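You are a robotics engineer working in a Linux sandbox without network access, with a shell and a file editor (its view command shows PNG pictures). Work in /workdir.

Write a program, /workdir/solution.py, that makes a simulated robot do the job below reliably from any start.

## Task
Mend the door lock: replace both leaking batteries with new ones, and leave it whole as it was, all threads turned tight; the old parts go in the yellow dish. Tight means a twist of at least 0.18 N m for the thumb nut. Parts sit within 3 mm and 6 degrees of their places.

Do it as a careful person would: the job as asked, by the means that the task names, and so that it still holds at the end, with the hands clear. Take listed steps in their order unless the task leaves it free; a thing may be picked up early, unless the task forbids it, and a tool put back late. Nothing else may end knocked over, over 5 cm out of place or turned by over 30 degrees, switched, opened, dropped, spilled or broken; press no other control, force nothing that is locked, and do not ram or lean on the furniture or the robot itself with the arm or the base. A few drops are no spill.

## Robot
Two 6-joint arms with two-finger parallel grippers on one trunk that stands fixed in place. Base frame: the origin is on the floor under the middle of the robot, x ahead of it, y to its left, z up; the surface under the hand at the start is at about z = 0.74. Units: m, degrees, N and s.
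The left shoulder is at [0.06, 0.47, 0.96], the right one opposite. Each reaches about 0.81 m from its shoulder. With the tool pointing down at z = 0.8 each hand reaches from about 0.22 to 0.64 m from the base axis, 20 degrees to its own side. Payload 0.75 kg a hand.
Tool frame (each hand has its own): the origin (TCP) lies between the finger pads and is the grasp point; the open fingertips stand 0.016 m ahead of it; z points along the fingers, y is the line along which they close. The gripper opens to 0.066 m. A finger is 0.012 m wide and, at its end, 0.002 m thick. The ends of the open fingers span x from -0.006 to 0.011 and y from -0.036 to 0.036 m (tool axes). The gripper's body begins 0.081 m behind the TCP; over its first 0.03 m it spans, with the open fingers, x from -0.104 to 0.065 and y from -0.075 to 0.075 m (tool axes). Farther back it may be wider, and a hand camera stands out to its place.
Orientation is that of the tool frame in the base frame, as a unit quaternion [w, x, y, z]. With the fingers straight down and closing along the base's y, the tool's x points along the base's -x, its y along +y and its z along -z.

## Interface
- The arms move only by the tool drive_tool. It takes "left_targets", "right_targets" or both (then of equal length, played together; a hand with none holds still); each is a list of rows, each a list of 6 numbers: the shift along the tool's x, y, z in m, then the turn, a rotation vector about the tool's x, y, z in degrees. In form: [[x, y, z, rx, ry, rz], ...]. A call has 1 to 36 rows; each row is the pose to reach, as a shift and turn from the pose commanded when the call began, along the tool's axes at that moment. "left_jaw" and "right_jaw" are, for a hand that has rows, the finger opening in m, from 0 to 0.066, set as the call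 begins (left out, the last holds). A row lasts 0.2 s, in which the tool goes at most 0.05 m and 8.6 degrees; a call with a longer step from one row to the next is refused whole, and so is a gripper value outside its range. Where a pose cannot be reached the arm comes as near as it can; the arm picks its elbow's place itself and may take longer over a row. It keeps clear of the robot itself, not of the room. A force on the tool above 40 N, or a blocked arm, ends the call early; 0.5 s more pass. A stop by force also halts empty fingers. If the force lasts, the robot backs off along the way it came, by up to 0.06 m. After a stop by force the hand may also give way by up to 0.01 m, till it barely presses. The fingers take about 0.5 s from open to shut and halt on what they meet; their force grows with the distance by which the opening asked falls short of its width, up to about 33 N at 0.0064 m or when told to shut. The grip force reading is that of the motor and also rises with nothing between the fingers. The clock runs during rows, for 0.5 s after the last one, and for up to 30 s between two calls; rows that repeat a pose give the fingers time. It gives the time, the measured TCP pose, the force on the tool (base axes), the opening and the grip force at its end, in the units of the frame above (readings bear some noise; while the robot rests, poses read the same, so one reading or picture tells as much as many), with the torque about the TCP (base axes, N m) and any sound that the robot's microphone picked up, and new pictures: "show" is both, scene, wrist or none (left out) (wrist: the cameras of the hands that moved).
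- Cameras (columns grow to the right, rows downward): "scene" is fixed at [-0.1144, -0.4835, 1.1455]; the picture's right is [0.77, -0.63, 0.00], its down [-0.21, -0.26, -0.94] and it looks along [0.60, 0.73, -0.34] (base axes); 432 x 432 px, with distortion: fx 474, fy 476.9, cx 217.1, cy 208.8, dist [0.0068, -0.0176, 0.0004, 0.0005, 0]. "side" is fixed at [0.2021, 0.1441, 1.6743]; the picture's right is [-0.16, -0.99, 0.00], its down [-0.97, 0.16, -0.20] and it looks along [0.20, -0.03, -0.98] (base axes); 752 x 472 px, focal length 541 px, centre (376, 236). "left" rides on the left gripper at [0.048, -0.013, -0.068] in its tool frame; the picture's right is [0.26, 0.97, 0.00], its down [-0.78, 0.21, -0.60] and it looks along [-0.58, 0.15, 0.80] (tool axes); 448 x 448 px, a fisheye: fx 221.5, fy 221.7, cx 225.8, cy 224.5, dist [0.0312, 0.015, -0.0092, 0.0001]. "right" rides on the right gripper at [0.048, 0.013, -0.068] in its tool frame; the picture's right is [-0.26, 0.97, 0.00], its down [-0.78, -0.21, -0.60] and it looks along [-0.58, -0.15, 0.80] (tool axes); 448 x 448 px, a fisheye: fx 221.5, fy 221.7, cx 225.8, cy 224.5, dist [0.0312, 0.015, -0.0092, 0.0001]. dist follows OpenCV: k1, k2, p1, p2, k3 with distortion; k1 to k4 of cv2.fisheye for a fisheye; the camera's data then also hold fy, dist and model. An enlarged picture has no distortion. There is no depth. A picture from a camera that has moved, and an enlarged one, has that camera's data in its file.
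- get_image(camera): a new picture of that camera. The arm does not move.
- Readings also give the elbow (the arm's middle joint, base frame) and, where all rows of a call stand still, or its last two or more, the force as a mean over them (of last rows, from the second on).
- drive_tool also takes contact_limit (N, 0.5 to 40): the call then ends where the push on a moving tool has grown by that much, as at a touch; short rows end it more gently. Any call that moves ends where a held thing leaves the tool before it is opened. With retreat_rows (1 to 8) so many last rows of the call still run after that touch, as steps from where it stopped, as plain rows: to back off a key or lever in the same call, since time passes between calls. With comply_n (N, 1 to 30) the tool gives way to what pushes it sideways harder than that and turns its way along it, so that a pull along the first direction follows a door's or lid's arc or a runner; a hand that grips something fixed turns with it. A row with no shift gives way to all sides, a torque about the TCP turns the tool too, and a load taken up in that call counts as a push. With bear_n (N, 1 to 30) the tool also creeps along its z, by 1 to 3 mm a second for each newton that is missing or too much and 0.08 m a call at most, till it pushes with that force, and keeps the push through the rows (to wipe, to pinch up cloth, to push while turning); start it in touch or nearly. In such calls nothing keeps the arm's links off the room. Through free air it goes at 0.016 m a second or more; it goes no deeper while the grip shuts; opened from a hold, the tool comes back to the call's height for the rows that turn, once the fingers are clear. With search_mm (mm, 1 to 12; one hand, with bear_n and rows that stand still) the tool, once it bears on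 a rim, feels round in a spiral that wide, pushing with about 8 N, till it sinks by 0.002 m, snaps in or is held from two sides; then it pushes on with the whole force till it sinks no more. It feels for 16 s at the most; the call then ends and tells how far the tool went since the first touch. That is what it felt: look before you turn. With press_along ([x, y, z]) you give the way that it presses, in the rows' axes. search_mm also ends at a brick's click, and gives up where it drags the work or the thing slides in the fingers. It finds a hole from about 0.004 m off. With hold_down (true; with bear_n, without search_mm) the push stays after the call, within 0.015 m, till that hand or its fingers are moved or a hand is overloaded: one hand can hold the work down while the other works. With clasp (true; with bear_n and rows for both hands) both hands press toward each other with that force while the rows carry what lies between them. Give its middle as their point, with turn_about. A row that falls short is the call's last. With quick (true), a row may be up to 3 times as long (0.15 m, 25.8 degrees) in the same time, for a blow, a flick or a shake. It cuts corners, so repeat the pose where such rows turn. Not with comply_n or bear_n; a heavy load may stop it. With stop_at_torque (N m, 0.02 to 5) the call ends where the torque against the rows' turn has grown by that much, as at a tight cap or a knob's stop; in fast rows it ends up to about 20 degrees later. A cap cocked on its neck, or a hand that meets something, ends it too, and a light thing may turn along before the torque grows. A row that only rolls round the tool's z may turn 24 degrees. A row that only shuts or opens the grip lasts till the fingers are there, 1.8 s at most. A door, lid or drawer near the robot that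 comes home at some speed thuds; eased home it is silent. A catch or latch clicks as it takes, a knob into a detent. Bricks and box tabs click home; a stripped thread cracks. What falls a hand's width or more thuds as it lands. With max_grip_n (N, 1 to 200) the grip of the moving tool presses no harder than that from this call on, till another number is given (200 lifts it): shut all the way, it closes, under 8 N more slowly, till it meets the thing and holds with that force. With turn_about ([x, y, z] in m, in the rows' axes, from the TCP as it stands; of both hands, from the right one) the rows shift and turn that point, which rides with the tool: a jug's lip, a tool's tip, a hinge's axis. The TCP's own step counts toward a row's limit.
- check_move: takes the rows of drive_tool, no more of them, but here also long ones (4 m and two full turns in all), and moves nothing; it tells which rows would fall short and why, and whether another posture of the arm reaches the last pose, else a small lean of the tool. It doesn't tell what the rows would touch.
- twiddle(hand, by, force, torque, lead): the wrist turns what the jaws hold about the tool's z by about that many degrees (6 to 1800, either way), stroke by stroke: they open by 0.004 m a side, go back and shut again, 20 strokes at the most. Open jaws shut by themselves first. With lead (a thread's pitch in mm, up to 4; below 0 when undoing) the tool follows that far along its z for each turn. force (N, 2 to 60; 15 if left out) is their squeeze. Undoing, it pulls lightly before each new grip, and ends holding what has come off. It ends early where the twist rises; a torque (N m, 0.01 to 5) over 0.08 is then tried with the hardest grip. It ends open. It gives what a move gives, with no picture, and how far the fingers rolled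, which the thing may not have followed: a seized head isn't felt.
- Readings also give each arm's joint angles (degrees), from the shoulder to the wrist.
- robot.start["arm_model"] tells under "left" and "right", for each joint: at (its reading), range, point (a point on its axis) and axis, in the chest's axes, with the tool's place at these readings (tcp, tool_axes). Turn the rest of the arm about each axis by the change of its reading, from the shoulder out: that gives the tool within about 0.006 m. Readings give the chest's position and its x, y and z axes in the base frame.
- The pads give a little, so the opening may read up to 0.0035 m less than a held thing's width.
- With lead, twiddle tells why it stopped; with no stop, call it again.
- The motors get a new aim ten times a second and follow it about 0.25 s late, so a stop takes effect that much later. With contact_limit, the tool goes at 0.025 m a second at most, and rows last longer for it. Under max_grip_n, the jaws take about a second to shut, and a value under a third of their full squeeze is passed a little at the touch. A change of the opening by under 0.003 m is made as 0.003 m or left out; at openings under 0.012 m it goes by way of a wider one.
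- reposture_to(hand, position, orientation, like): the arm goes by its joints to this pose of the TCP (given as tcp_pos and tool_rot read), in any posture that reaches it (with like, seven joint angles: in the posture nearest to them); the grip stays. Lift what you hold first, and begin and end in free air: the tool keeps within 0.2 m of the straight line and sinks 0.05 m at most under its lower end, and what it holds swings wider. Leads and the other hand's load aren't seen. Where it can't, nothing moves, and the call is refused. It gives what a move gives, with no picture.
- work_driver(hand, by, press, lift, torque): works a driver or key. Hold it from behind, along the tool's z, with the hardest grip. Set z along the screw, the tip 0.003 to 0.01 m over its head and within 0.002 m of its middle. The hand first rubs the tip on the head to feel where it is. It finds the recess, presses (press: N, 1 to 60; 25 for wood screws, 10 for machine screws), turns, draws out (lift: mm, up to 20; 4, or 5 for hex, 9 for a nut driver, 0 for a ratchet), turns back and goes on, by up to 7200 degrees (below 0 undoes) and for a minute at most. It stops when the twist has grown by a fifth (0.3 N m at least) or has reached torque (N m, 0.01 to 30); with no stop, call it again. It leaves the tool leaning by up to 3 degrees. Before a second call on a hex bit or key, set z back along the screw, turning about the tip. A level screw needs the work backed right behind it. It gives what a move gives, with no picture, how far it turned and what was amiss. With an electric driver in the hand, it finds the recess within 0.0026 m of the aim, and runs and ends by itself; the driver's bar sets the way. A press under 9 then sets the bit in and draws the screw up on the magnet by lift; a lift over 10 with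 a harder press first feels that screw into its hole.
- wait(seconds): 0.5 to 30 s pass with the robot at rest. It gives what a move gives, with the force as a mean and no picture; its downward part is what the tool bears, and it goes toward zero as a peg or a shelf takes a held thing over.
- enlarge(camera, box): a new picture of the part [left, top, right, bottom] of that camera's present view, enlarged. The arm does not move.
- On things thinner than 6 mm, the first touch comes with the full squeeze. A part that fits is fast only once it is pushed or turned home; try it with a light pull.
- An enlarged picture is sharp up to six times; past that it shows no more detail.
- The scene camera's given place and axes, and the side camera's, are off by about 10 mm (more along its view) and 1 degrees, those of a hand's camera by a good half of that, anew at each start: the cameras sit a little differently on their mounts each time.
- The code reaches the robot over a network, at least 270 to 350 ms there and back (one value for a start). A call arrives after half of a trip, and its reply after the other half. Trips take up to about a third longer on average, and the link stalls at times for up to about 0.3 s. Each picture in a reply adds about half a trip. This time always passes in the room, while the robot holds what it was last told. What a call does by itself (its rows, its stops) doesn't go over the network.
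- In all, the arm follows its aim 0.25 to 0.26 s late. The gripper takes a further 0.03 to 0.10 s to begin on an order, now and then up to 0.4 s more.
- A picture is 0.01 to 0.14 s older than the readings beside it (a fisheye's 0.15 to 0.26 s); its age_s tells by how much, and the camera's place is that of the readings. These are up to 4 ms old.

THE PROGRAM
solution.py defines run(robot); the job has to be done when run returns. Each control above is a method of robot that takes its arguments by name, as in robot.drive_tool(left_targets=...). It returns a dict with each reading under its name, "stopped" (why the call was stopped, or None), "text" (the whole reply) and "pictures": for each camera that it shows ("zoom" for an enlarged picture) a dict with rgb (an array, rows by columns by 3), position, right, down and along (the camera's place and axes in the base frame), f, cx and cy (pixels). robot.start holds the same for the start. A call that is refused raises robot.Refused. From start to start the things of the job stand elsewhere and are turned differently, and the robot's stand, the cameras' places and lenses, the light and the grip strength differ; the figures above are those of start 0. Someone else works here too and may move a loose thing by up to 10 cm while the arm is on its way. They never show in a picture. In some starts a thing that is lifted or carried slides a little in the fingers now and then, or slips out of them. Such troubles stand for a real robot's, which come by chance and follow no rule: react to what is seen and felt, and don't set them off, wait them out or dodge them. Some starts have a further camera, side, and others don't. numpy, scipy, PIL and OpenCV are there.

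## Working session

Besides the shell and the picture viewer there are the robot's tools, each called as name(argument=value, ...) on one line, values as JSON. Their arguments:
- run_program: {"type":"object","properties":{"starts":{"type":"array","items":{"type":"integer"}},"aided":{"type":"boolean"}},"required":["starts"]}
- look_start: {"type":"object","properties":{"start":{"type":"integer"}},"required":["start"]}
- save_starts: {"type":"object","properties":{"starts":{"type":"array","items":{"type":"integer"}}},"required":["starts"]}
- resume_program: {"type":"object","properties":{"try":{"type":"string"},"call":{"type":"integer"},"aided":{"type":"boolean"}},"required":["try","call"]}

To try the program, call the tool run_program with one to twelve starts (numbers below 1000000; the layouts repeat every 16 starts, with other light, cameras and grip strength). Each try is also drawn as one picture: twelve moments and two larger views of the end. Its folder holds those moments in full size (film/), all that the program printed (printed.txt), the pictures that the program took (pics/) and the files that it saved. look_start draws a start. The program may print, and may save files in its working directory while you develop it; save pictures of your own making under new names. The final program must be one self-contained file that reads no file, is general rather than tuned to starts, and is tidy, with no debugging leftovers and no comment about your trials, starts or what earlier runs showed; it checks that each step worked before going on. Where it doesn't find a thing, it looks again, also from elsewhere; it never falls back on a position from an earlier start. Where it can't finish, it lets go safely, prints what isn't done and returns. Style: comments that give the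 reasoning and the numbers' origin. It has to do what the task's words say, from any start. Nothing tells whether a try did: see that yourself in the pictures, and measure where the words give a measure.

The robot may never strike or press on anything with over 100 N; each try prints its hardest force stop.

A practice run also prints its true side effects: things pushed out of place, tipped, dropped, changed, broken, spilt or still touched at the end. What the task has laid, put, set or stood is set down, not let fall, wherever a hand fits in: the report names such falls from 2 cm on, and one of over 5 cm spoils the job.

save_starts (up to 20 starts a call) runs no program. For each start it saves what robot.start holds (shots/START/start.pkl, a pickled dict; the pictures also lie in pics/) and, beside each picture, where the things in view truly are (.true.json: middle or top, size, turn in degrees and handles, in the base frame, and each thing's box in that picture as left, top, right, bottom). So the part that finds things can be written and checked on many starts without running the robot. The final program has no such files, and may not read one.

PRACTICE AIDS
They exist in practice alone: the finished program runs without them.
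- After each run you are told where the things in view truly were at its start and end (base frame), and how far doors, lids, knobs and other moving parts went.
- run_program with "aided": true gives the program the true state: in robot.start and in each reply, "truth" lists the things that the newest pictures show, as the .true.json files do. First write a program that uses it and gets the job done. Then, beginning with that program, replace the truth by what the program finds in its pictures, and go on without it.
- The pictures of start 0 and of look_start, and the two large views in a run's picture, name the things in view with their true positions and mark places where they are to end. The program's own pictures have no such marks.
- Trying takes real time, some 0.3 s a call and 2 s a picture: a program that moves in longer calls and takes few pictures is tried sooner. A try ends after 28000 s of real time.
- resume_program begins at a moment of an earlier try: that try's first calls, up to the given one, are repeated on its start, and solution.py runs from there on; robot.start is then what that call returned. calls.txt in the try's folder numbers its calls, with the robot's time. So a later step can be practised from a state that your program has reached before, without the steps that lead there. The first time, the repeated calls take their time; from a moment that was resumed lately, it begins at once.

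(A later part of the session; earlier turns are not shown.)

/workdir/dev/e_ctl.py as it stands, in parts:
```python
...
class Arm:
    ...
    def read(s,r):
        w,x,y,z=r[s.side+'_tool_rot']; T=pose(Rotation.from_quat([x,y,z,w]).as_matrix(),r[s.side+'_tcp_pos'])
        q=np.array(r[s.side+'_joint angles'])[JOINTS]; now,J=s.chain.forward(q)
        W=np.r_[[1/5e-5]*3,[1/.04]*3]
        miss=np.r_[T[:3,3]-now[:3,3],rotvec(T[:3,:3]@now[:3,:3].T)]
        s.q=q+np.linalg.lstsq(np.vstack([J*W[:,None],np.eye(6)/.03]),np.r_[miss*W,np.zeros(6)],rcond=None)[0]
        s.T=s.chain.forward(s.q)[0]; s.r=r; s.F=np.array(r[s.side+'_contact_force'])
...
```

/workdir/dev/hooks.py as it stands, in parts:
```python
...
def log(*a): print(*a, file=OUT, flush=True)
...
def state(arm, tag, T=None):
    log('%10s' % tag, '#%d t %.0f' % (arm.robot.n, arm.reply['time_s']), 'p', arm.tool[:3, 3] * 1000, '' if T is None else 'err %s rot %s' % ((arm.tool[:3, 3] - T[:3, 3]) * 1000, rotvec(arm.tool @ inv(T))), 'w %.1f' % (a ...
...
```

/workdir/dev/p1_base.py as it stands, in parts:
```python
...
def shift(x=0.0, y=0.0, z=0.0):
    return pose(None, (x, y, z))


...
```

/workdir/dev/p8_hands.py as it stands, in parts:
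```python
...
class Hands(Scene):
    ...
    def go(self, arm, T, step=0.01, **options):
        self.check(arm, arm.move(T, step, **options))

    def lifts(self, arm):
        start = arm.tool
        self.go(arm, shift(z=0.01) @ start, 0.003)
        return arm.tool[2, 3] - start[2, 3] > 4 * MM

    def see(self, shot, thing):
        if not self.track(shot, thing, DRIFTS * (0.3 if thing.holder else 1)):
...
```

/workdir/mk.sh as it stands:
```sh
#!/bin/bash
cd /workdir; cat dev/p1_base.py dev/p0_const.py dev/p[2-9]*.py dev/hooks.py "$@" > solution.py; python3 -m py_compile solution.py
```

```bash
cd /workdir/dev; cat p9_job.py
```

```text
OUTLOOKS = [(0, (0.36, 0.06, 1.0), 0), (0, (0.38, 0.28, 1.0), 0), (0, (0.50, 0.14, 1.0), 15),
            (1, (0.36, -0.14, 1.0), 0), (1, (0.50, -0.08, 1.0), 15)]
STROKE = 160
THREAD = 5.3 * MM
RISE = MM * STROKE / 180
SNUG, TIGHT = 0.13, 0.27
Way = namedtuple("Way", "clear entry rest press slack")
WAYS = {NUT.name: Way(0.009, 0.009, THREAD, 3 * MM, 1.7 * MM), COVER.name: Way(STUD_TOP, 0.012, 0, 3 * MM, 2 * MM),
        STRAP.name: Way(0.022, 0.022, 0, 3 * MM, 2 * MM), FRESH.name: Way(0.036, 0.018, 0, 7 * MM, 2.4 * MM)}


class Job(Hands):
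    def __init__(self, robot):
        super().__init__(robot)
        self.leaflet, self.rest, self.tub = Thing(LEAFLET), Thing(REST), Thing(TUB)
        self.cover, self.strap, self.started = Thing(COVER), Thing(STRAP), None
        self.nuts, self.old, self.new = ([Thing(kind), Thing(kind)] for kind in (NUT, LEAKING, FRESH))
        self.seats = {self.cover: shift(z=COVER_TOP / 2), self.strap: shift(z=PILLAR_TOP + 4.5 * MM)}
        for side, nut, old, new in zip((1, -1), self.nuts, self.old, self.new):
            self.seats[nut] = shift(side * STUD_X, 0, COVER_TOP + 7 * MM)
            self.seats[old] = self.seats[new] = shift(-side * BAY_X, 0, CELL_SEAT) @ spin(90)

    def nearest_arm(self, thing):
        return min(self.arms, key=lambda arm: norm((thing.centre - arm.shoulder)[:2]))

    @property
    def worker(self):
        return self.nearest_arm(self.lock)

    def seat(self, part, height=0.0):
        play = 0.1 if part.kind is NUT else 0.6
        self.put(part, shift(z=height) @ self.seats[part], spread(play, 0.2, 0.2, play), self.lock)

    def height(self, part):
        return (inv(self.lock.place) @ part.world)[2, 3] - self.seats[part][2, 3]

    def outlook(self, side, point, lean):
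        arm, point = self.arms[side], np.array(point)
        self.stow(self.other(arm))
        self.travel(arm, arm.lean(point, lean) @ shift(*point) @ DOWN, 0.066)
        return self.picture(arm)

    def candidates(self, shots, thing, least, floor):
        others = [t for t in self.things if t is not thing and t.kind.half == thing.kind.half]
        for score, place in spot(shots, thing.kind, floor, least):
            point = place[:3, 3]
            printed = thing is not self.leaflet and self.leaflet.known and apply(inv(self.leaflet.place), point)[1] > 0.01
            if not printed and all(norm(point - t.centre) > 0.016 for t in others) and (floor <= TRAY_Z or self.over_lock(point)):
                log('   spot', thing.kind.name, '%.2f' % score, point * 1000, '%.0f' % heading(place[:2, 0]))
                yield place

    def over_lock(self, point):
        return self.lock.known and (np.abs(apply(inv(self.lock.place), point) - PLATE_CENTRE)[:2] < PLATE_HALF[:2] + 0.012).all()

    def survey(self):
        for arm in self.arms:
            if not self.find_mount(arm):
                raise Trouble("the %s hand's camera does not show its fingers" % arm.side)
        for part in (*self.nuts, self.cover, self.strap, *self.old):
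            self.seat(part)
        shots = []
        for outlook in OUTLOOKS:
            shot = self.outlook(*outlook)
            shots.append(shot)
            for thing, least in ((self.tray, 0.75), (self.leaflet, 0.7), (self.lock, 0.55), (self.dish, 0.7),
                                 (self.rest, 0.75), (self.tub, 0.7), (self.new[0], 0.45), (self.new[1], 0.45)):
                if not thing.known:
                    floor = TABLE_Z if thing in (self.tray, self.leaflet, self.tub) else TRAY_Z
                    large = thing in (self.tray, self.leaflet)
                    for place in self.candidates(shots if large else [shot], thing, least, floor):
                        in_view = large or shot.colours(block(thing.kind.half[0] * (X + Y), place[:3, 3]))[1].all()
                        if in_view and self.confirm(shot, thing, place):
                            break
                elif thing is not self.leaflet:
                    self.measure(shot, thing)
        self.missing = [thing for thing in (self.tray, self.lock, self.dish, *self.new) if not thing.known]

    def confirm(self, shot, thing, place):
        if thing is self.leaflet:
            self.put(thing, place, spread(10, 1, 0.1, 2))
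            return True
        if thing is self.lock:
            return self.identify(shot, thing, [place, place @ spin(180)], spread(8, 0.7, 0.1, 3))
        high = place[2, 3] - thing.kind.half[2] > DISH_Z
        doubt = spread(8, 12 if high else 4, 8, 12) if thing in self.seats else spread(10, 0.7, 0.1, 3 if thing is self.tray else 5)
        return self.identify(shot, thing, [place], doubt, least=0.6 if thing in self.seats else 0.5)

    def outlooks_over(self, thing):
        arm = self.nearest_arm(thing)
        out = arm.outward(thing.centre)
        points = [thing.centre * [1, 1, 0] - back * out + aside * np.cross(Z, out) + height * Z
                  for back, aside, height in ((0.06, 0, 0.97), (0.03, 0.07, 0.92), (0.03, -0.07, 0.92))]
        return [(self.arms.index(arm), point, 15) for point in points if arm.reaches(arm.lean(point, 15) @ shift(*point) @ DOWN)]

    def find(self, thing):
        last, near = (thing.world, self.outlooks_over(thing)) if thing.known else (None, [])
        thing.place = thing.holder = None
        for i, outlook in enumerate(near + OUTLOOKS):
            shot = self.outlook(*outlook)
            if (i < len(near) and self.found_on_seat(shot.arm, thing, last) or self.found_by_colour(shot, thing)
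                    or i < len(near) and self.found_by_outline(shot, thing, last)):
                if thing in (self.cover, self.strap) and thing.world[:3, 0] @ last[:3, 0] < 0:
                    thing.place = thing.place @ spin(180)
                return
        raise Trouble("the %s is nowhere to be seen" % thing.kind.name)

    def found_on_seat(self, arm, thing, last):
        if thing not in self.seats or norm((inv(self.lock.place @ self.seats[thing]) @ last)[:2, 3]) > 0.01:
            return False
        shot = self.picture(arm, self.lock.extent(0.015))
        self.track(shot, self.lock, DRIFTS)
        return self.identify(shot, thing, [self.seats[thing]], spread(0.5, 3, 1, 1), self.lock, 0.6)

    def found_by_colour(self, shot, thing):
        floors = ([PLATE_Z + COVER_TOP, PLATE_Z] if thing in self.seats else []) + [TRAY_Z]
        for place in (place for floor in floors for place in self.candidates([shot], thing, 0.3, floor)):
            around = apply(place, block(np.array(thing.kind.half) + 0.03))
            if self.confirm(self.picture(shot.arm, around) if thing in self.seats else shot, thing, place):
                return True
        return False

    def found_by_outline(self, shot, thing, last):
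        if thing not in (self.lock, self.cover):
            return False
        lying = shift(*last[:2, 3], TRAY_Z + thing.kind.half[2]) @ spin(heading(last[:2, 0]))
        places = [shift(*step) @ lying for step in block((0.09, 0.09, 0), step=0.031)]
        return self.identify(shot, thing, places, spread(12, 0.7, 0.1, 10) if thing is self.lock else spread(12, 8, 6, 10), least=0.6)

    def look_at_lock(self, arm):
        shot = self.picture(arm, self.lock.extent(0.015))
        self.see(shot, self.lock)
        return shot

    def fetch(self, thing, detour):
        mounted = thing.holder is self.lock
        for back in ((HOVER,) if mounted else (0.08, HOVER)):
            grip = self.choose_grip(thing, detour)
            arm = grip.arm
            self.stow(self.other(arm))
            self.travel(arm, self.grip_pose(thing.kind, thing.world, grip)[0] @ shift(z=-back), 0.066 if thing is self.cover else 0.05)
            if mounted:
                shot = self.look_at_lock(arm)
            else:
                shot = self.picture(arm, thing.extent(0.06 if back > HOVER else 0.02))
                for neighbour in (self.tray, self.rest, self.dish):
                    if neighbour.known and back > HOVER:
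                        self.track(shot, neighbour, DRIFTS[:2], 0.6)
            self.see(shot, thing)
        self.reach_for(thing, grip)
        return grip

    def regrip(self, nut, grip, wrist, along_pad=0.0):
        arm = grip.arm
        arm.jaws(opening_round(2 * NUT_RADIUS))
        arm.roll(wrist)
        shot = self.look_at_lock(arm)
        self.loosen(nut, spread(0, 0.5, 0, 0))
        self.see(shot, nut)
        log('      nut height %.2f' % (self.height(nut) * 1000))
        T = pose(turn_onto(arm.tool[:3, 2], -Z) @ arm.tool[:3, :3], self.grip_pose(NUT, nut.world, grip)[0][:3, 3]) @ shift(-along_pad)
        arm.settle(T, 0.8 * MM)
        state(arm, 'back', T)
        self.shut_on(nut, grip)

    def turn(self, arm, wrist, **options):
        free = arm.roll(wrist, **options)
        state(arm, 'turned'); facts(self)
        if arm.width < NUT_RADIUS:
            raise Setback("the fingers have come off the thumb nut")
        return free

    def unscrew(self, nut, grip):
        arm = grip.arm
        for _ in range(max(2, int((THREAD - self.height(nut)) / RISE + 1.6))):
            self.regrip(nut, grip, -STROKE)
            if self.height(nut) < 0.5 * MM:
                self.turn(arm, 24 - STROKE, rate=3)
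            self.check(arm, self.turn(arm, STROKE))
            nut.place = shift(z=np.clip(THREAD - self.height(nut), 0, RISE)) @ nut.place

    def lever(self, cell):
        arm, body = cell.holder, level(cell.world)
        end = -np.sign(body[:3, 0] @ arm.outward(cell.centre))
        pivot, start = body @ shift(end * 0.015), arm.tool
        for degrees, lift in ((8, 3 * MM), (20, 4 * MM), (20, 8 * MM)):
            self.go(arm, shift(z=lift) @ pivot @ pose(rot([0, end * degrees, 0])) @ inv(pivot) @ start, 0.002, free=False)
            state(arm, 'lever', start); facts(self, ('door lock', 'leaking battery'))

    def comes_free(self, part):
        arm = part.holder
        if not self.lifts(arm):
            return False
        if part is self.cover:
            return True
        self.lifts(arm)
        share, moved = self.probe(self.picture(arm, self.lock.extent(0.015)), self.lock, spread(2, 2, 0.2, 1))
        state(arm, 'lifted'); facts(self); log('      lock moved %.2f' % share, moved[:3] * 1000, moved[3:])
        return share > 0.5 and moved[2] < 5 * MM

    def take_off(self, part):
        grip = self.fetch(part, lambda arm, held: 3 * (arm is not self.worker))
        arm = grip.arm
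        if part.kind is NUT:
            self.unscrew(part, grip)
        else:
            self.shut_on(part, grip)
        height, start = self.height(part), arm.tool
        self.hold(part, grip)
        if part.kind in CELLS:
            self.lever(part)
        if not self.comes_free(part):
            self.go(arm, start, 0.003)
            self.seat(part, height)
            raise Setback("the %s has not come off" % part.kind.name)
        self.go(arm, shift(z=0.05 if part is self.cover else 0.04) @ start, 0.005)

    def pick(self, thing, detour):
        if thing.holder is self.lock:
            self.take_off(thing)
        elif not isinstance(thing.holder, Arm):
            grip = self.fetch(thing, detour)
            self.shut_on(thing, grip)
            self.hold(thing, grip)
            if not self.lifts(grip.arm):
                self.lose(thing)
                raise Setback("the %s is caught on something" % thing.kind.name)
            self.go(grip.arm, shift(z=0.015) @ grip.arm.tool)
        arm = thing.holder
        self.stow(self.other(arm))
        self.see_load(arm)
        return arm

    def park(self, arm, taker):
        thing = self.load(arm)
        points = block((0.16, 0.36, 0), (0.39, 0.1, 0), 0.0125)
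        points[:, 2] = [self.floor(point) for point in points]
        points = points[points[:, 2] < DISH_Z]
        away = lambda point: norm((points - point)[:, :2], axis=1)
        costs = 10 * away(thing.centre) + 3 * (points[:, 2] < TRAY_Z) + 60 * (away(taker.shoulder) - 0.55).clip(0)
        if thing.kind not in CELLS:
            costs += 15 * (0.72 - away(self.other(arm).shoulder)).clip(0)
        for cell in self.new:
            if cell.holder is None:
                costs += 25 * (0.15 - away(cell.centre)).clip(0)
        if thing.kind in CELLS:
            spot_ = self.choose_spot(arm, points, costs, range(0, 360, 30), (0, 10), 0.012, taker)
        else:
            yaws = heading(self.tray.place[:2, 0]) + np.arange(0, 360, 90)
            spot_ = self.choose_spot(arm, points, costs, [heading(thing.world[:2, 0]), *yaws] if thing.kind is NUT else yaws, (0,), 0.012)
        if spot_ is None:
            raise Trouble("there is no room to put down the " + thing.kind.name)
        self.set_down(arm, spot_)

    def lay_aside(self, part):
        if part.holder or self.over_lock(part.centre):
            self.park(self.pick(part, lambda arm, held: 3 * (arm is not self.worker)), self.worker)

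    def throw_out(self, cell):
        for _ in range(4):
            if not cell.holder and self.dish.covers(cell.centre):
                self.put(cell, inv(self.dish.place) @ cell.place, spread(2, 0.5, 1, 5), self.dish)
                return
            arm = self.pick(cell, lambda arm, held: 3 * (arm is not self.nearest_arm(self.dish)))
            points = apply(self.dish.place, block((0.04, 0.024, 0), (0, 0, -8.5 * MM), 0.008))
            yaws = heading(self.dish.place[:2, 0]) + np.arange(0, 360, 15)
            spot_ = self.choose_spot(arm, points, 10 * norm(points - self.dish.centre, axis=1), yaws, range(0, 26, 5), 0.006)
            if spot_:
                self.set_down(arm, spot_, self.dish)
            else:
                self.park(arm, self.other(arm))
        raise Trouble("the leaking cell cannot be brought into the dish")

    def seat_pose(self, part, height):
        return self.lock.place @ shift(z=height) @ self.seats[part] @ inv(part.place)

    def sits_well(self, part, arm, held):
        if arm is not self.worker:
            return False
        if part.kind is NUT:
            return angle(held[:3, 2], -Z) < 4 and abs(held[0, 3]) < 2 * MM
        held = level(held, -Z)
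        pad = apply(inv(held), [PAD, 0, TIP - part.kind.bite])
        central = part.kind is not FRESH or abs(pad[0]) < 2 * MM and abs(held[1, 0]) < 0.3
        return central and angle(held[:3, 2], -Z) < 11 and arm.reaches(self.lock.place @ self.seats[part] @ inv(held))

    def line_up(self, part):
        arm, way = part.holder, WAYS[part.kind.name]
        if part.kind is NUT:
            upright = arm.joints_for(shift(*(self.lock.place @ self.seats[part])[:3, 3]) @ DOWN)
            turn = inv(arm.tool_at(np.r_[upright[:5], 60])) @ self.seat_pose(part, 0)
            part.place = part.place @ spin(-heading(turn[:2, 0]))
        if part is self.cover:
            side = self.lock.place[:3, 1] * -np.sign(self.lock.place[:3, 1] @ arm.outward(self.lock.centre))
            self.travel(arm, shift(*0.065 * side) @ self.seat_pose(part, way.clear + 0.015))
            self.look_at_lock(arm)
        self.travel(arm, self.seat_pose(part, way.clear + 0.012))
        for height, within in ((way.clear + 0.012, 2 * MM), (way.entry + 4 * MM, 0.8 * MM)):
            arm.settle(self.seat_pose(part, height), within)
            self.see_load(arm)
            if part is not self.cover:
                self.look_at_lock(arm)
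            state(arm, 'over', self.seat_pose(part, height))
            if not self.sits_well(part, arm, part.place):
                raise Setback("the %s has slid in the fingers" % part.kind.name)
        arm.settle(self.seat_pose(part, height), 0.5 * MM)
        state(arm, 'lined up', self.seat_pose(part, height))

    def push_home(self, part):
        arm, way = part.holder, WAYS[part.kind.name]
        stalls, caught = 0, part.kind is not FRESH
        while stalls < 3:
            before = self.height(part)
            depth = max(before - 8 * MM, way.rest - way.press) - stalls * 2 * MM
            arm.move(self.seat_pose(part, depth), 0.002, free=False)
            state(arm, 'in', self.seat_pose(part, way.rest))
            stalled = before - self.height(part) < 2 * MM
            if stalled and part.kind is not FRESH and self.height(part) > way.rest + way.slack:
                arm.wiggle((3 + stalls) * MM)
                state(arm, 'wiggled', self.seat_pose(part, way.rest))
            self.check(arm)
            home, caught = self.height(part) < way.rest + way.slack, caught or "snap" in arm.reply["text"]
            if home and caught:
                break
            stalls += stalled
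        if not (home or caught and part.kind is FRESH):
            raise Setback("the %s did not go in" % part.kind.name)
        self.seat(part, way.rest)
        if part.kind is NUT:
            self.started = part
            self.turn(arm, -STROKE, rate=12)
        arm.follow([arm.q])

    def tighten(self, nut):
        arm = self.worker
        for _ in range(12):
            self.regrip(nut, Grip(arm), STROKE)
            height = self.height(nut)
            if height > THREAD - 1.5 * MM:
                arm.move(shift(z=-3 * MM) @ arm.tool, free=False)
            free = self.turn(arm, -STROKE, rate=22 if height > 1.8 * MM else 6, stop_at_torque=SNUG)
            arm.follow([arm.q])
            if free:
                nut.place = shift(z=-np.clip(height, 0, RISE)) @ nut.place
            elif self.comes_tight(nut):
                return
        self.started = None
        raise Setback("the thumb nut does not come tight")

    def comes_tight(self, nut):
        arm, twists = self.worker, []
        self.regrip(nut, Grip(arm), STROKE, 2.5 * MM)
        stopped = not self.turn(arm, STROKE - 60, rate=3, stop_at_torque=TIGHT)
        for _ in range(6):
            self.turn(arm, arm.aim[5] - 2.5, rate=1)
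            twists.append(-arm.settled_twist())
            log('      settled twist %.2f' % twists[-1])
            if stopped and twists[-1] > TIGHT:
                return True
        return np.mean(twists[2:]) > 0.24

    def put_on(self, part):
        arm = self.worker
        for _ in range(4):
            holder = self.pick(part, lambda arm, held: 2.5 * (not self.sits_well(part, arm, held)) + (arm is not self.worker))
            if self.sits_well(part, holder, part.place):
                self.line_up(part)
                return self.push_home(part)
            self.park(holder, arm)
        raise Trouble("the %s cannot be taken square" % part.kind.name)

    def install(self, part):
        arm = self.worker
        if part is self.started and part.holder is self.lock:
            self.fetch(part, lambda arm, held: 9 * (arm is not self.worker))
        else:
            self.put_on(part)
        if part.kind is NUT:
            self.tighten(part)
        self.withdraw(arm)
        self.seat(part)
        arm.jaws(0.066)
        share, off = self.probe(self.look_at_lock(arm), part, spread(0.5, 2, 2, 1))
        log('      SEATED', part.kind.name, '%.2f' % share, off[:3] * 1000, off[3:])
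        if share < 0.55 or off[2] > 2.5 * MM or norm(off[3:5]) > 5:
            self.started = None
            self.missing.append(part)
            raise Setback("the %s does not sit in its place" % part.kind.name)

    def recover(self):
        for arm in self.arms:
            if arm.tool[2, 3] < 0.85:
                if self.load(arm):
                    self.go(arm, shift(z=0.03) @ arm.tool)
                else:
                    self.withdraw(arm)
        while self.missing:
            self.find(self.missing[0])
            self.missing.pop(0)

    def persist(self, step, thing):
        for attempt in range(8):
            try:
                if attempt or self.missing:
                    self.recover()
                return step(thing)
            except Setback as setback:
                print("Trying again:", setback); log('SETBACK', setback)
        raise Trouble("eight tries with the %s have failed" % thing.kind.name)

    def steps(self):
        return ([(self.lay_aside, part) for part in (*self.nuts, self.cover, self.strap)]
                + [(self.throw_out, cell) for cell in self.old]
                + [(self.install, part) for part in (*self.new, self.strap, self.cover, *self.nuts)])

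    def leave(self, arm):
        faults = Trouble, self.robot.Refused
        with suppress(*faults):
            if self.load(arm):
                self.go(arm, shift(z=0.03) @ arm.tool)
                self.park(arm, arm)
        with suppress(*faults):
            if self.load(arm):
                arm.move(shift(z=TRAY_Z + TIP - arm.tool[2, 3]) @ arm.tool, 0.005, contact_limit=12)
                self.load(arm).place = None
            if arm.tool[2, 3] < 0.85:
                self.withdraw(arm)
        with suppress(*faults):
            self.stow(arm)
```

```bash
cd /workdir/dev; cat hooks.py r3.py r4.py; cd ..; cat lib.py tools.py b5.py; ls -la runs/026_start11 runs/023_start2 | head -40; df -h /workdir | tail -1; nproc; free -g
```

```text
# ---- development hooks ----
import pickle, os, sys, time
np.set_printoptions(precision=2, suppress=True, linewidth=200)
OUT = open('log.txt', 'w'); FITS=open('fits.pkl','wb')
def log(*a): print(*a, file=OUT, flush=True)
class Spy:
    def __init__(s, robot, n=0):
        s.robot = robot; s.start = robot.start; s.Refused = robot.Refused; s.n = n; s.truth = robot.start.get('truth')
    def __getattr__(s, name):
        def call(**kw):
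            s.n += 1
            r = getattr(s.robot, name)(**kw)
            if r.get('truth'): s.truth = r['truth']
            extra = [l for l in r['text'].split('\n') if l and not l.startswith(('left', 'right', 'chest', 'time_s','stops so far','stopped in')) and name != 'enlarge']
            if name in('enlarge','get_image'): extra=[l for l in r['text'].split('\n') if 'heard' in l]; pickle.dump(list(r['pictures'].values())[0],open('raw_%04d.pkl'%s.n,'wb'))
            if extra or r.get('stopped'): log('   #%d %s:' % (s.n, name), r.get('stopped'), extra)
            return r
        return call
import io
class _P(pickle.Pickler):
    def persistent_id(s,o):
        if isinstance(o,Spy): return ('spy',)
        if isinstance(o,type) and globals().get(o.__name__) is o and o.__module__==__name__: return ('name',o.__name__)
        if type(o).__name__=='Kind':
            if o.name=='fingers': return ('name','NUT')
            for k in ('LOCK','NUT','COVER','STRAP','FRESH','LEAKING','DISH','TRAY','REST','TUB','LEAFLET'):
                if globals()[k] is o: return ('name',k)
    def reducer_override(s,o):
        if type(o).__module__==__name__ and hasattr(o,'__dict__') and not isinstance(o,type): return (_new_object,(type(o),),o.__dict__)
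        return NotImplemented
import copyreg
_new_object=copyreg._reconstructor
class _P(_P):
    def reducer_override(s,o):
        if type(o).__module__==__name__ and hasattr(o,'__dict__') and not isinstance(o,type): return (copyreg._reconstructor,(type(o),object,None),o.__dict__)
        return NotImplemented
def checkpoint(name, spy, obj):
    with open('ck_%s.pkl' % name, 'wb') as f: _P(f).dump((spy.n, spy.start, obj))
    log('CHECKPOINT', name, 'call', spy.n)
def restore(path, spy):
    class U(pickle.Unpickler):
        def persistent_load(s,p): return spy if p[0]=='spy' else globals()[p[1]]
    spy.n, spy.start, obj = U(open(path,'rb')).load()
    return obj
def restore_old(path, spy, *objs):
    spy.n, spy.start, st = pickle.load(open(path, 'rb'))
    for o, d in zip(objs, st):
        o.__dict__.update(d); o.robot = spy
        o.chain = Chain.__new__(Chain); o.chain.__dict__.update(d['chain'])
_count=[0]
def report(scene, arm, view, thing, guess, found, S):
    n=scene.robot.n; _count[0]+=1; g=gap(guess,found.place)
    log('   see #%d %s %-10s share %.2f n %d chi %.0f moved %s %s' % (n, arm.side[0], thing.kind.name, found.share, found.count, g@np.linalg.solve(S,g), np.round(g[:3]*1000,1), np.round(g[3:],1)))
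    pickle.dump(dict(n=n,kind=thing.kind.name,held=thing.holder is arm,guess=guess,found=found.place,share=found.share,S=S,width=arm.width,mount=arm.mount,camera=arm.camera,
        parts=[(o.kind.name,o.place) for o in scene.things if o.holder is thing],others=[(o.kind.name,o.world) for o in scene.things if o.holder is not thing and o is not thing]),FITS); FITS.flush()
    im=np.clip((view.rgb/255.)**.75*255,0,255).astype('u1'); shape,b=scene.shapes(arm,thing)
    for u in Sketch(view,shape,found.place,b).pixels: cv2.circle(im,tuple(np.round(u).astype(int)),0,(0,255,0),-1)
    cv2.putText(im,'%.2f'%found.share,(4,30),0,.5,(255,255,255),1)
    cv2.imwrite('see_%04d_%s.jpg'%(n,thing.kind.name.replace(' ','_')),im[...,::-1],[1,92])
def snap(arm, tag, box=None):
    r = arm.robot.get_image(camera=arm.side) if box is None else arm.robot.enlarge(camera=arm.side, box=box)
    p = r['pictures'][arm.side if box is None else 'zoom']
    pickle.dump(dict(p, read=arm.read, q=arm.q, mount=arm.mount, offsets=arm.offsets, tool=arm.tool, width=arm.width, truth=r.get('truth')), open('pic_%s.pkl' % tag, 'wb'))
    return p
def state(arm, tag, T=None):
    log('%10s' % tag, '#%d t %.0f' % (arm.robot.n, arm.reply['time_s']), 'p', arm.tool[:3, 3] * 1000, '' if T is None else 'err %s rot %s' % ((arm.tool[:3, 3] - T[:3, 3]) * 1000, rotvec(arm.tool @ inv(T))), 'w %.1f' % (arm.width * 1000), 'F', arm.force, 'q6 %.0f' % arm.q[5])
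def facts(job, names=('door lock',)):
    log('      truth', [(t['name'][:6], t['centre'], t['yaw'], t['tilt']) for t in (job.robot.truth or []) if t['name'] in names and 'centre' in t])
def listing(job):
    for t in job.things: log('   thing', t.kind.name, t.centre * 1000, '%.0f' % heading(t.world[:2, 0]), 'tilt %.1f' % angle(t.world[:3, 2], Z))
    for a in job.arms: log('   offsets', a.offsets)
FROM=None   # (try, step)
def run(robot):
    robot=Spy(robot); job=Job(robot); k0=0
    try:
        if FROM: job=restore('/workdir/runs/%s/ck_%d.pkl'%FROM,robot); k0=FROM[1]
        else: job.survey(); listing(job)
        for k,(step,thing) in list(enumerate(job.steps()))[k0:]:
            checkpoint(k,robot,job); log('STEP',k,step.__name__,thing.kind.name)
            job.persist(step,thing)
        checkpoint(12,robot,job); listing(job)
        log('DONE'); print('DONE')
    except (Trouble, robot.Refused) as e:
        log('TROUBLE',e); print('TROUBLE',e); listing(job)
    for arm in job.arms: job.leave(arm)
def run(robot):
    robot=Spy(robot); job=restore('/workdir/runs/020_start0/ck_11.pkl',robot)
    nut=job.nuts[0]; arm=job.worker
    grip=job.fetch(nut,arm); job.regrip(nut,grip,30)
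    def tw(tag):
        v=[arm.twist]
        for _ in range(2): arm.take(robot.wait(seconds=0.5)); v.append(arm.twist)
        t=[(t['name'][:5],t['yaw']) for t in robot.truth if t['name'] in('door lock','thumb nut') and 'centre' in t]
        log(tag,'aim %.1f q %.1f'%(arm.aim[5],arm.q[5]),np.array(v),t)
    tw('start'); log(arm.reply['text'])
    for k in range(14): arm.roll(arm.aim[5]+3,rate=1.5); tw('undo')
    for k in range(30): arm.roll(arm.aim[5]-3,rate=1.5); tw('do')
    job.regrip(nut,grip,30); tw('start')
    for k in range(14): arm.roll(arm.aim[5]+3,rate=1.5); tw('undo')
import glob,os
for _f in ['p1_base','p0_const','p2_arm','p3_cam','p4_fit']+[os.path.basename(f)[:-3] for f in sorted(glob.glob('/workdir/dev/p[5-9]*.py'))]:
    exec(compile(open(f'/workdir/dev/{_f}.py').read(),_f,'exec'))
from tools import *
np.set_printoptions(precision=2,suppress=True,linewidth=200)
def pk(f): return pickle.load(open(f,'rb'))
def overlay(view,shape,T,z=1,blind=None,im=None,col=(0,255,0)):
    if im is None: im=cv2.resize(np.clip((view.rgb/255.)**.75*255,0,255).astype('u1'),None,fx=z,fy=z,interpolation=cv2.INTER_CUBIC)
    for u in Sketch(view,shape,T,blind or Shape()).pixels: cv2.circle(im,tuple(np.round((u+.5)*z-.5).astype(int)),0 if z==1 else 1,col,-1)
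    return im
def cov(mm,deg): return np.diag(np.r_[np.ones(3)*mm*MM,np.ones(3)*deg]**2)
import pickle, json, glob, numpy as np, cv2
def load(s): return pickle.load(open(f'/workdir/shots/{s}/start.pkl','rb'))
def truth(s):
    out=[]
    for f in sorted(glob.glob(f'/workdir/shots/{s}/pics/*.true.json')):
        for t in json.load(open(f))['things']:
            t=dict(t); t.pop('box',None)
            if t not in out: out.append(t)
    return out
def montage(ims, cols, path, size=None):
    h=max(i.shape[0] for i in ims); w=max(i.shape[1] for i in ims)
    rows=(len(ims)+cols-1)//cols
    M=np.zeros((rows*h,cols*w,3),np.uint8)
    for k,i in enumerate(ims):
        if i.ndim==2: i=np.dstack([i]*3)
        M[(k//cols)*h:(k//cols)*h+i.shape[0],(k%cols)*w:(k%cols)*w+i.shape[1]]=i
    if size: M=cv2.resize(M,None,fx=size,fy=size,interpolation=cv2.INTER_AREA)
    cv2.imwrite(path,M[...,::-1])
def lastrun(k=-1): return sorted(glob.glob('/workdir/runs/*'))[k]
def logpics(run):
    L=pickle.load(open(run+'/log.pkl','rb'))
    return {t:dict(list(r['pictures'].values())[0],last=r.get('last')) for t,p,R,r in L if r.get('pictures')}
from lib import *
import sys
def log(*a): pass
KINDS={k.name:k for k in (LOCK,NUT,COVER,STRAP,FRESH,LEAKING,DISH,TRAY,REST,TUB,LEAFLET)}
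def stream(run):
    f=open(run+'/fits.pkl','rb')
    while True:
        try: yield pickle.load(f)
        except EOFError: return
def redo(run,r):
    view=View(pk('%s/raw_%04d.pkl'%(run,r['n'])))
    own=Shape().add(KINDS[r['kind']].shape); others=Shape().add(fingers(r['width']),inv(r['mount']),False)
    for n,p in r['parts']: own.add(KINDS[n].shape,p,n=='thumb nut')
    for n,w in r['others']:
        if n in KINDS: others.add(KINDS[n].shape,inv(r['camera'])@w,False)
    return view,own,others,search(view,own,others,r['guess'],r['S'])
if __name__=='__main__':
    kind=sys.argv[1]
    for run in sorted(glob.glob('runs/'+sys.argv[2])):
        out=[]
        for r in stream(run):
            if r['kind']==kind and len(out)<int(sys.argv[3]):
                v,o,b,f=redo(run,r)
                out.append('#%d %.2f>%.2f(%.1f)'%(r['n'],r['share'],f.share,1000*norm(gap(r['found'],f.place)[:3])))
        print(run,' '.join(out))
runs/023_start2:
total 132012
drwxr-xr-x  2 agent agent   20480 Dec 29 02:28 .
drwxr-xr-x 66 agent agent    4096 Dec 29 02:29 ..
-rw-r--r--  1 agent agent   14246 Jan  1  1970 calls.txt
-rw-r--r--  1 agent agent 2945358 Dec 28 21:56 ck_0.pkl
-rw-r--r--  1 agent agent 2945337 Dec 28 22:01 ck_1.pkl
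-rw-r--r--  1 agent agent 2980411 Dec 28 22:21 ck_10.pkl
-rw-r--r--  1 agent agent 2980124 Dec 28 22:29 ck_11.pkl
-rw-r--r--  1 agent agent 2980136 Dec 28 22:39 ck_12.pkl
-rw-r--r--  1 agent agent 2945338 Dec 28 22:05 ck_2.pkl
-rw-r--r--  1 agent agent 2979778 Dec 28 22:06 ck_3.pkl
-rw-r--r--  1 agent agent 2980068 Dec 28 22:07 ck_4.pkl
-rw-r--r--  1 agent agent 2980368 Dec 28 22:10 ck_5.pkl
-rw-r--r--  1 agent agent 2980383 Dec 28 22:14 ck_6.pkl
-rw-r--r--  1 agent agent 2980405 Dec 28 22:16 ck_7.pkl
-rw-r--r--  1 agent agent 2980262 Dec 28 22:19 ck_8.pkl
-rw-r--r--  1 agent agent 2980559 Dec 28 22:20 ck_9.pkl
-rw-r--r--  1 agent agent  881826 Jan  1  1970 film.png
-rw-r--r--  1 agent agent  747162 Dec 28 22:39 fits.pkl
-rw-r--r--  1 agent agent   46771 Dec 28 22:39 log.txt
-rw-r--r--  1 agent agent      57 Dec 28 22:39 printed.txt
-rw-r--r--  1 agent agent  602632 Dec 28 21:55 raw_0002.pkl
-rw-r--r--  1 agent agent  602632 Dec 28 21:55 raw_0004.pkl
-rw-r--r--  1 agent agent  602632 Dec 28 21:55 raw_0006.pkl
-rw-r--r--  1 agent agent  602632 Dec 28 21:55 raw_0008.pkl
-rw-r--r--  1 agent agent  602733 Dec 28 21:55 raw_0011.pkl
-rw-r--r--  1 agent agent  602733 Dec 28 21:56 raw_0013.pkl
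-rw-r--r--  1 agent agent  602733 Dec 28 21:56 raw_0015.pkl
-rw-r--r--  1 agent agent  602733 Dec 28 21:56 raw_0018.pkl
-rw-r--r--  1 agent agent  602733 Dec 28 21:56 raw_0020.pkl
-rw-r--r--  1 agent agent  602632 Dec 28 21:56 raw_0023.pkl
-rw-r--r--  1 agent agent  602632 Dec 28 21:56 raw_0032.pkl
-rw-r--r--  1 agent agent  602632 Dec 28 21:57 raw_0039.pkl
-rw-r--r--  1 agent agent  602632 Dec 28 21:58 raw_0048.pkl
-rw-r--r--  1 agent agent  602632 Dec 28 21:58 raw_0054.pkl
-rw-r--r--  1 agent agent  602632 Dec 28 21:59 raw_0061.pkl
-rw-r--r--  1 agent agent  602632 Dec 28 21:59 raw_0069.pkl
-rw-r--r--  1 agent agent  602632 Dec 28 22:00 raw_0077.pkl
-rw-r--r--  1 agent agent  602632 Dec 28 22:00 raw_0085.pkl
/dev/vda        252G  3.5G   78G   5% /
2
               total        used        free      shared  buff/cache   available
Mem:               3           0           3           0           0           3
Swap:              0           0           0
```

```bash
cd /workdir; cp -r dev dev_old4; python3 - <<'E'
import re
p='dev/p8_hands.py'; s=open(p).read()
s=s.replace("""        start = arm.tool
        self.go(arm, shift(z=0.01) @ start, 0.003)
        return""","""        start = arm.tool
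        log('      before lift: aim-q', arm.aim - arm.q, 'band', arm.band[:, 0], arm.band[:, 1], 'F', arm.force)
        self.go(arm, shift(z=0.01) @ start, 0.003)
        state(arm, 'lifts', start); log('      aim-q', arm.aim - arm.q)
        return""")
open(p,'w').write(s)
p='dev/hooks.py'; s=open(p).read()
s=s.replace("""def facts(job, names=('door lock',)):""","""def everything(job):
    log('      TRUTH', [(t['name'][:8], t['centre'], t['yaw'], t['tilt']) for t in (job.robot.truth or []) if 'centre' in t])
def facts(job, names=('door lock',)):""")
open(p,'w').write(s)
p='dev/p9_job.py'; s=open(p).read()
s=s.replace("log('SETBACK', setback)","log('SETBACK', setback); everything(self)")
open(p,'w').write(s)
E
./mk.sh dev/r3.py; rm -rf runs/026_* runs/025_*; du -sh runs
```

```text
2.0G	runs
```

run_program(starts=[9,10,11,13,14,15,20,24], aided=true)

```text
start 9: the program ran to its end; ended at 602 s after 272 calls; force stops 0; side effects: none; picture: runs/027_start9/film.png
truly, at the start (base frame, m): door lock middle [0.408, 0.348, 0.778], turned -92.0 degrees; battery cover middle [0.374, 0.294, 0.779], turned -92.0 degrees; fresh battery middle [0.394, 0.162, 0.754], turned 86.0 degrees; fresh battery middle [0.502, 0.049, 0.761], turned 178.0 degrees; thumb nut middle [0.375, 0.344, 0.803], turned -92.0 degrees; thumb nut middle [0.372, 0.244, 0.803], turned -92.0 degrees; yellow dish top [0.284, 0.029, 0.75], turned -96.0 degrees; yellow dish middle [0.284, 0.029, 0.758], turned -96.0 degrees; cell rest middle [0.419, 0.02, 0.753], turned -96.0 degrees; repair tray middle [0.364, 0.217, 0.747], turned -96.0 degrees; recycling tub middle [0.468, -0.26, 0.75], turned -90.0 degrees; leaflet middle [0.725, 0.056, 0.873], turned -100.0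 degrees
truly, at the end (base frame, m): door lock middle [0.403, 0.348, 0.778], turned -94.0 degrees; battery strap middle [0.268, 0.398, 0.75], turned -96.0 degrees; battery cover middle [0.465, 0.297, 0.763], turned -96.0 degrees; fresh battery middle [0.368, 0.315, 0.773], turned -94.0 degrees; fresh battery middle [0.613, 0.023, 0.748], turned -10.0 degrees; thumb nut middle [0.314, 0.315, 0.753], turned -10.0 degrees; thumb nut middle [0.293, 0.274, 0.753], turned -19.0 degrees; leaking battery middle [0.291, 0.034, 0.759], turned -97.0 degrees; leaking battery middle [0.288, 0.003, 0.759], turned -97.0 degrees; yellow dish top [0.285, 0.028, 0.75], turned -96.0 degrees; repair tray middle [0.364, 0.216, 0.747], turned -96.0 degrees; recycling tub middle [0.468, -0.26, 0.75], turned -90.0 degrees
TROUBLE the fresh cell lies where no hand can take it

start 10: the program ran to its end; ended at 1378 s after 516 calls; force stops 0; side effects: none; picture: runs/027_start10/film.png
truly, at the start (base frame, m): door lock middle [0.413, 0.183, 0.778], turned -126.0 degrees; battery cover middle [0.354, 0.158, 0.779], turned -126.0 degrees; fresh battery middle [0.535, -0.005, 0.754], turned -156.0 degrees; fresh battery middle [0.589, -0.073, 0.748], turned 175.0 degrees; thumb nut middle [0.383, 0.198, 0.803], turned -126.0 degrees; thumb nut middle [0.324, 0.118, 0.803], turned -126.0 degrees; yellow dish top [0.346, -0.075, 0.75], turned -87.0 degrees; yellow dish middle [0.346, -0.075, 0.758], turned -87.0 degrees; cell rest middle [0.481, -0.064, 0.753], turned -87.0 degrees; repair tray middle [0.398, 0.122, 0.747], turned -87.0 degrees; recycling tub middle [0.518, -0.26, 0.75], turned -90.0 degrees; leaflet middle [0.738, 0.1, 0.873], turned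 -85.0 degrees
truly, at the end (base frame, m): door lock middle [0.41, 0.184, 0.778], turned -128.0 degrees; battery strap middle [0.35, 0.16, 0.787], turned -128.0 degrees; battery cover middle [0.35, 0.162, 0.779], turned -128.0 degrees; fresh battery middle [0.362, 0.176, 0.774], turned 52.0 degrees; fresh battery middle [0.338, 0.146, 0.773], turned -128.0 degrees; thumb nut middle [0.436, 0.146, 0.753], turned -54.0 degrees; thumb nut middle [0.281, 0.064, 0.753], turned 85.0 degrees; leaking battery middle [0.339, -0.05, 0.759], turned -133.0 degrees; leaking battery middle [0.339, -0.085, 0.759], turned -73.0 degrees; yellow dish top [0.347, -0.074, 0.75], turned -88.0 degrees; recycling tub middle [0.518, -0.26, 0.75], turned -90.0 degrees; repair tray middle [0.399, 0.121, 0.747], turned -87.0 degrees
Trying again: the fresh cell is caught on something
Trying again: the fresh cell is not where it was
Trying again: the fresh cell is caught on something
Trying again: the thumb nut has slid in the fingers
Trying again: the lock is not where it was
Trying again: the lock is not where it was
Trying again: the lock is not where it was
Trying again: the lock is not where it was
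Trying again: the lock is not where it was
Trying again: the lock is not where it was
Trying again: the lock is not where it was
TROUBLE eight tries with the thumb nut have failed

start 11: the program ran to its end; ended at 1439 s after 666 calls; force stops 0; side effects: none; picture: runs/027_start11/film.png
truly, at the start (base frame, m): door lock middle [0.379, 0.202, 0.778], turned -73.0 degrees; battery cover middle [0.364, 0.139, 0.779], turned -73.0 degrees; fresh battery middle [0.46, -0.171, 0.748], turned 86.0 degrees; fresh battery middle [0.537, 0.02, 0.748], turned -17.0 degrees; thumb nut middle [0.349, 0.187, 0.803], turned -73.0 degrees; thumb nut middle [0.379, 0.092, 0.803], turned -73.0 degrees; yellow dish top [0.289, -0.061, 0.75], turned -91.0 degrees; yellow dish middle [0.289, -0.061, 0.758], turned -91.0 degrees; cell rest middle [0.424, -0.058, 0.753], turned -91.0 degrees; repair tray middle [0.353, 0.133, 0.747], turned -91.0 degrees; recycling tub middle [0.468, -0.26, 0.75], turned -90.0 degrees
truly, at the end (base frame, m): door lock middle [0.376, 0.201, 0.778], turned -74.0 degrees; battery cover middle [0.36, 0.14, 0.779], turned -74.0 degrees; fresh battery middle [0.365, 0.121, 0.773], turned -74.0 degrees; fresh battery middle [0.355, 0.157, 0.773], turned -74.0 degrees; thumb nut middle [0.346, 0.187, 0.803], turned 48.0 degrees; thumb nut middle [0.373, 0.091, 0.803], turned -44.0 degrees; leaking battery middle [0.295, -0.062, 0.759], turned -76.0 degrees; leaking battery middle [0.276, -0.041, 0.759], turned -92.0 degrees; yellow dish top [0.29, -0.062, 0.75], turned -91.0 degrees; recycling tub middle [0.468, -0.26, 0.75], turned -90.0 degrees; repair tray middle [0.353, 0.133, 0.747], turned -91.0 degrees
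Trying again: the thumb nut has not come off
Trying again: the fresh cell is caught on something
DONE

start 13: the program ran to its end; ended at 1065 s after 400 calls; force stops 0; side effects: none; picture: runs/027_start13/film.png
truly, at the start (base frame, m): door lock middle [0.357, 0.203, 0.778], turned -96.0 degrees; battery cover middle [0.319, 0.151, 0.779], turned -96.0 degrees; fresh battery middle [0.484, 0.163, 0.762], turned -58.0 degrees; fresh battery middle [0.473, 0.038, 0.759], turned -91.0 degrees; thumb nut middle [0.324, 0.201, 0.803], turned -96.0 degrees; thumb nut middle [0.313, 0.102, 0.803], turned -96.0 degrees; yellow dish top [0.29, -0.063, 0.75], turned -86.0 degrees; yellow dish middle [0.29, -0.063, 0.758], turned -86.0 degrees; cell rest middle [0.425, -0.049, 0.753], turned -86.0 degrees; repair tray middle [0.337, 0.135, 0.747], turned -86.0 degrees; recycling tub middle [0.418, -0.26, 0.75], turned -90.0 degrees; leaflet middle [0.636, 0.08, 0.873], turned -88.0 degrees
truly, at the end (base frame, m): door lock middle [0.358, 0.202, 0.778], turned -96.0 degrees; battery strap middle [0.32, 0.15, 0.787], turned -96.0 degrees; battery cover middle [0.422, 0.165, 0.763], turned -86.0 degrees; fresh battery middle [0.317, 0.132, 0.773], turned -97.0 degrees; fresh battery middle [0.321, 0.17, 0.774], turned -96.0 degrees; thumb nut middle [0.253, 0.277, 0.753], turned -24.0 degrees; thumb nut middle [0.253, 0.227, 0.753], turned -37.0 degrees; leaking battery middle [0.296, -0.069, 0.759], turned -102.0 degrees; leaking battery middle [0.302, -0.037, 0.759], turned -102.0 degrees; yellow dish top [0.291, -0.064, 0.75], turned -86.0 degrees; recycling tub middle [0.418, -0.26, 0.75], turned -90.0 degrees; repair tray middle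 [0.338, 0.135, 0.747], turned -86.0 degrees
Trying again: the lock is not where it was
Trying again: the lock is not where it was
Trying again: the lock is not where it was
Trying again: the lock is not where it was
Trying again: the lock is not where it was
Trying again: the lock is not where it was
Trying again: the lock is not where it was
Trying again: the lock is not where it was
TROUBLE eight tries with the cover have failed

start 14: the program ran to its end; ended at 272 s after 112 calls; force stops 0; side effects: none; picture: runs/027_start14/film.png
truly, at the start (base frame, m): door lock middle [0.365, 0.155, 0.778], turned -97.0 degrees; battery cover middle [0.326, 0.104, 0.779], turned -97.0 degrees; fresh battery middle [0.487, 0.102, 0.755], turned 55.0 degrees; fresh battery middle [0.567, 0.013, 0.749], turned -179.0 degrees; thumb nut middle [0.332, 0.154, 0.803], turned -97.0 degrees; thumb nut middle [0.32, 0.054, 0.803], turned -97.0 degrees; yellow dish top [0.306, -0.154, 0.75], turned -94.0 degrees; yellow dish middle [0.306, -0.154, 0.758], turned -94.0 degrees; repair tray middle [0.38, 0.036, 0.747], turned -94.0 degrees; cell rest middle [0.441, -0.158, 0.753], turned -94.0 degrees; leaflet middle [0.689, 0.072, 0.873], turned -86.0 degrees
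truly, at the end (base frame, m): door lock middle [0.365, 0.155, 0.778], turned -97.0 degrees; battery cover middle [0.326, 0.104, 0.779], turned -97.0 degrees; fresh battery middle [0.487, 0.102, 0.755], turned 55.0 degrees; fresh battery middle [0.567, 0.013, 0.749], turned -179.0 degrees; thumb nut middle [0.332, 0.154, 0.803], turned -97.0 degrees; thumb nut middle [0.412, 0.191, 0.753], turned -124.0 degrees; yellow dish top [0.307, -0.154, 0.75], turned -94.0 degrees; recycling tub middle [0.468, -0.41, 0.75], turned -90.0 degrees; yellow dish middle [0.307, -0.154, 0.758], turned -94.0 degrees; cell rest middle [0.442, -0.158, 0.753], turned -94.0 degrees
Trying again: the thumb nut has not come off
Trying again: the thumb nut is not to be seen in the fingers
Trying again: the thumb nut is not to be seen in the fingers
Trying again: the thumb nut is not to be seen in the fingers
Trying again: the thumb nut is not to be seen in the fingers
Trying again: the thumb nut is not to be seen in the fingers
Trying again: the thumb nut is not to be seen in the fingers
Trying again: the thumb nut is not to be seen in the fingers
TROUBLE eight tries with the thumb nut have failed

start 15: the program ran to its end; ended at 1280 s after 586 calls; force stops 0; side effects: none; picture: runs/027_start15/film.png
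truly, at the start (base frame, m): door lock middle [0.395, 0.249, 0.778], turned -81.0 degrees; battery cover middle [0.37, 0.19, 0.779], turned -81.0 degrees; fresh battery middle [0.284, 0.224, 0.755], turned 0.0 degrees; fresh battery middle [0.514, 0.172, 0.748], turned 144.0 degrees; thumb nut middle [0.363, 0.24, 0.803], turned -81.0 degrees; thumb nut middle [0.378, 0.141, 0.803], turned -81.0 degrees; yellow dish top [0.304, 0.026, 0.75], turned -83.0 degrees; yellow dish middle [0.304, 0.026, 0.758], turned -83.0 degrees; cell rest middle [0.437, 0.047, 0.753], turned -83.0 degrees; repair tray middle [0.34, 0.226, 0.747], turned -83.0 degrees; recycling tub middle [0.418, -0.21, 0.75], turned -90.0 degrees; leaflet middle [0.663, 0.192, 0.873], turned -88.0 degrees
truly, at the end (base frame, m): door lock middle [0.396, 0.243, 0.778], turned -82.0 degrees; battery cover middle [0.371, 0.185, 0.779], turned -82.0 degrees; fresh battery middle [0.374, 0.165, 0.773], turned -81.0 degrees; fresh battery middle [0.369, 0.203, 0.773], turned -82.0 degrees; thumb nut middle [0.364, 0.234, 0.803], turned -113.0 degrees; thumb nut middle [0.379, 0.135, 0.803], turned 42.0 degrees; leaking battery middle [0.312, 0.017, 0.759], turned -83.0 degrees; leaking battery middle [0.308, 0.051, 0.759], turned -83.0 degrees; yellow dish top [0.305, 0.024, 0.75], turned -83.0 degrees; repair tray middle [0.341, 0.225, 0.747], turned -83.0 degrees; recycling tub middle [0.418, -0.21, 0.75], turned -90.0 degrees; green tea tin middle [0.368, -0.83, 0.777], turned -90.0 degrees
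Trying again: the thumb nut has not come off
Trying again: the fingers have come off the thumb nut
DONE

start 20: the program ran to its end; ended at 1373 s after 605 calls; force stops 0; side effects: none; picture: runs/027_start20/film.png
truly, at the start (base frame, m): door lock middle [0.413, 0.28, 0.778], turned -114.0 degrees; battery cover middle [0.36, 0.243, 0.779], turned -114.0 degrees; fresh battery middle [0.519, 0.022, 0.758], turned 100.0 degrees; fresh battery middle [0.528, -0.041, 0.754], turned -179.0 degrees; thumb nut middle [0.381, 0.289, 0.803], turned -114.0 degrees; thumb nut middle [0.34, 0.197, 0.803], turned -114.0 degrees; yellow dish top [0.358, 0.041, 0.75], turned -89.0 degrees; yellow dish middle [0.358, 0.041, 0.758], turned -89.0 degrees; repair tray middle [0.387, 0.163, 0.747], turned -89.0 degrees; cell rest middle [0.467, -0.025, 0.753], turned -89.0 degrees; recycling tub middle [0.418, -0.21, 0.75], turned -90.0 degrees; leaflet middle [0.677, 0.122, 0.873], turned -87.0 degrees
truly, at the end (base frame, m): door lock middle [0.408, 0.281, 0.778], turned -117.0 degrees; battery cover middle [0.353, 0.247, 0.779], turned -117.0 degrees; fresh battery middle [0.363, 0.264, 0.773], turned -118.0 degrees; fresh battery middle [0.346, 0.23, 0.774], turned 64.0 degrees; thumb nut middle [0.377, 0.291, 0.803], turned -59.0 degrees; thumb nut middle [0.331, 0.202, 0.803], turned -17.0 degrees; leaking battery middle [0.353, 0.074, 0.759], turned 20.0 degrees; leaking battery middle [0.359, 0.015, 0.759], turned -119.0 degrees; yellow dish top [0.359, 0.04, 0.75], turned -89.0 degrees; recycling tub middle [0.418, -0.21, 0.75], turned -90.0 degrees; repair tray middle [0.388, 0.162, 0.747], turned -89.0 degrees; green tea tin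 middle [0.368, -0.83, 0.777], turned -90.0 degrees
Trying again: the fingers did not close on the leaking cell
Trying again: the fresh cell is caught on something
Trying again: the fresh cell is caught on something
DONE

start 24: the program ran to its end; ended at 1466 s after 678 calls; force stops 0; side effects: none; picture: runs/027_start24/film.png
truly, at the start (base frame, m): door lock middle [0.405, 0.203, 0.778], turned -80.0 degrees; battery cover middle [0.383, 0.143, 0.779], turned -80.0 degrees; fresh battery middle [0.549, -0.047, 0.759], turned 79.0 degrees; fresh battery middle [0.426, -0.164, 0.755], turned 61.0 degrees; thumb nut middle [0.374, 0.192, 0.803], turned -80.0 degrees; thumb nut middle [0.392, 0.094, 0.803], turned -80.0 degrees; yellow dish top [0.386, -0.03, 0.75], turned -4.0 degrees; yellow dish middle [0.386, -0.03, 0.758], turned -4.0 degrees; cell rest middle [0.485, -0.109, 0.753], turned -94.0 degrees; repair tray middle [0.423, 0.085, 0.747], turned -94.0 degrees; recycling tub middle [0.468, -0.31, 0.75], turned -90.0 degrees; leaflet middle [0.727, 0.035, 0.873], turned -85.0 degrees
truly, at the end (base frame, m): door lock middle [0.402, 0.201, 0.778], turned -82.0 degrees; battery cover middle [0.378, 0.142, 0.779], turned -82.0 degrees; fresh battery middle [0.38, 0.123, 0.773], turned -82.0 degrees; fresh battery middle [0.374, 0.161, 0.773], turned -82.0 degrees; thumb nut middle [0.37, 0.191, 0.803], turned -16.0 degrees; thumb nut middle [0.384, 0.092, 0.803], turned 6.0 degrees; leaking battery middle [0.385, -0.02, 0.759], turned -79.0 degrees; leaking battery middle [0.413, -0.051, 0.759], turned -65.0 degrees; yellow dish top [0.387, -0.03, 0.75], turned -4.0 degrees; recycling tub middle [0.468, -0.31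, 0.75], turned -90.0 degrees
Trying again: the fresh cell is caught on something
Trying again: the fresh cell is caught on something
DONE
```

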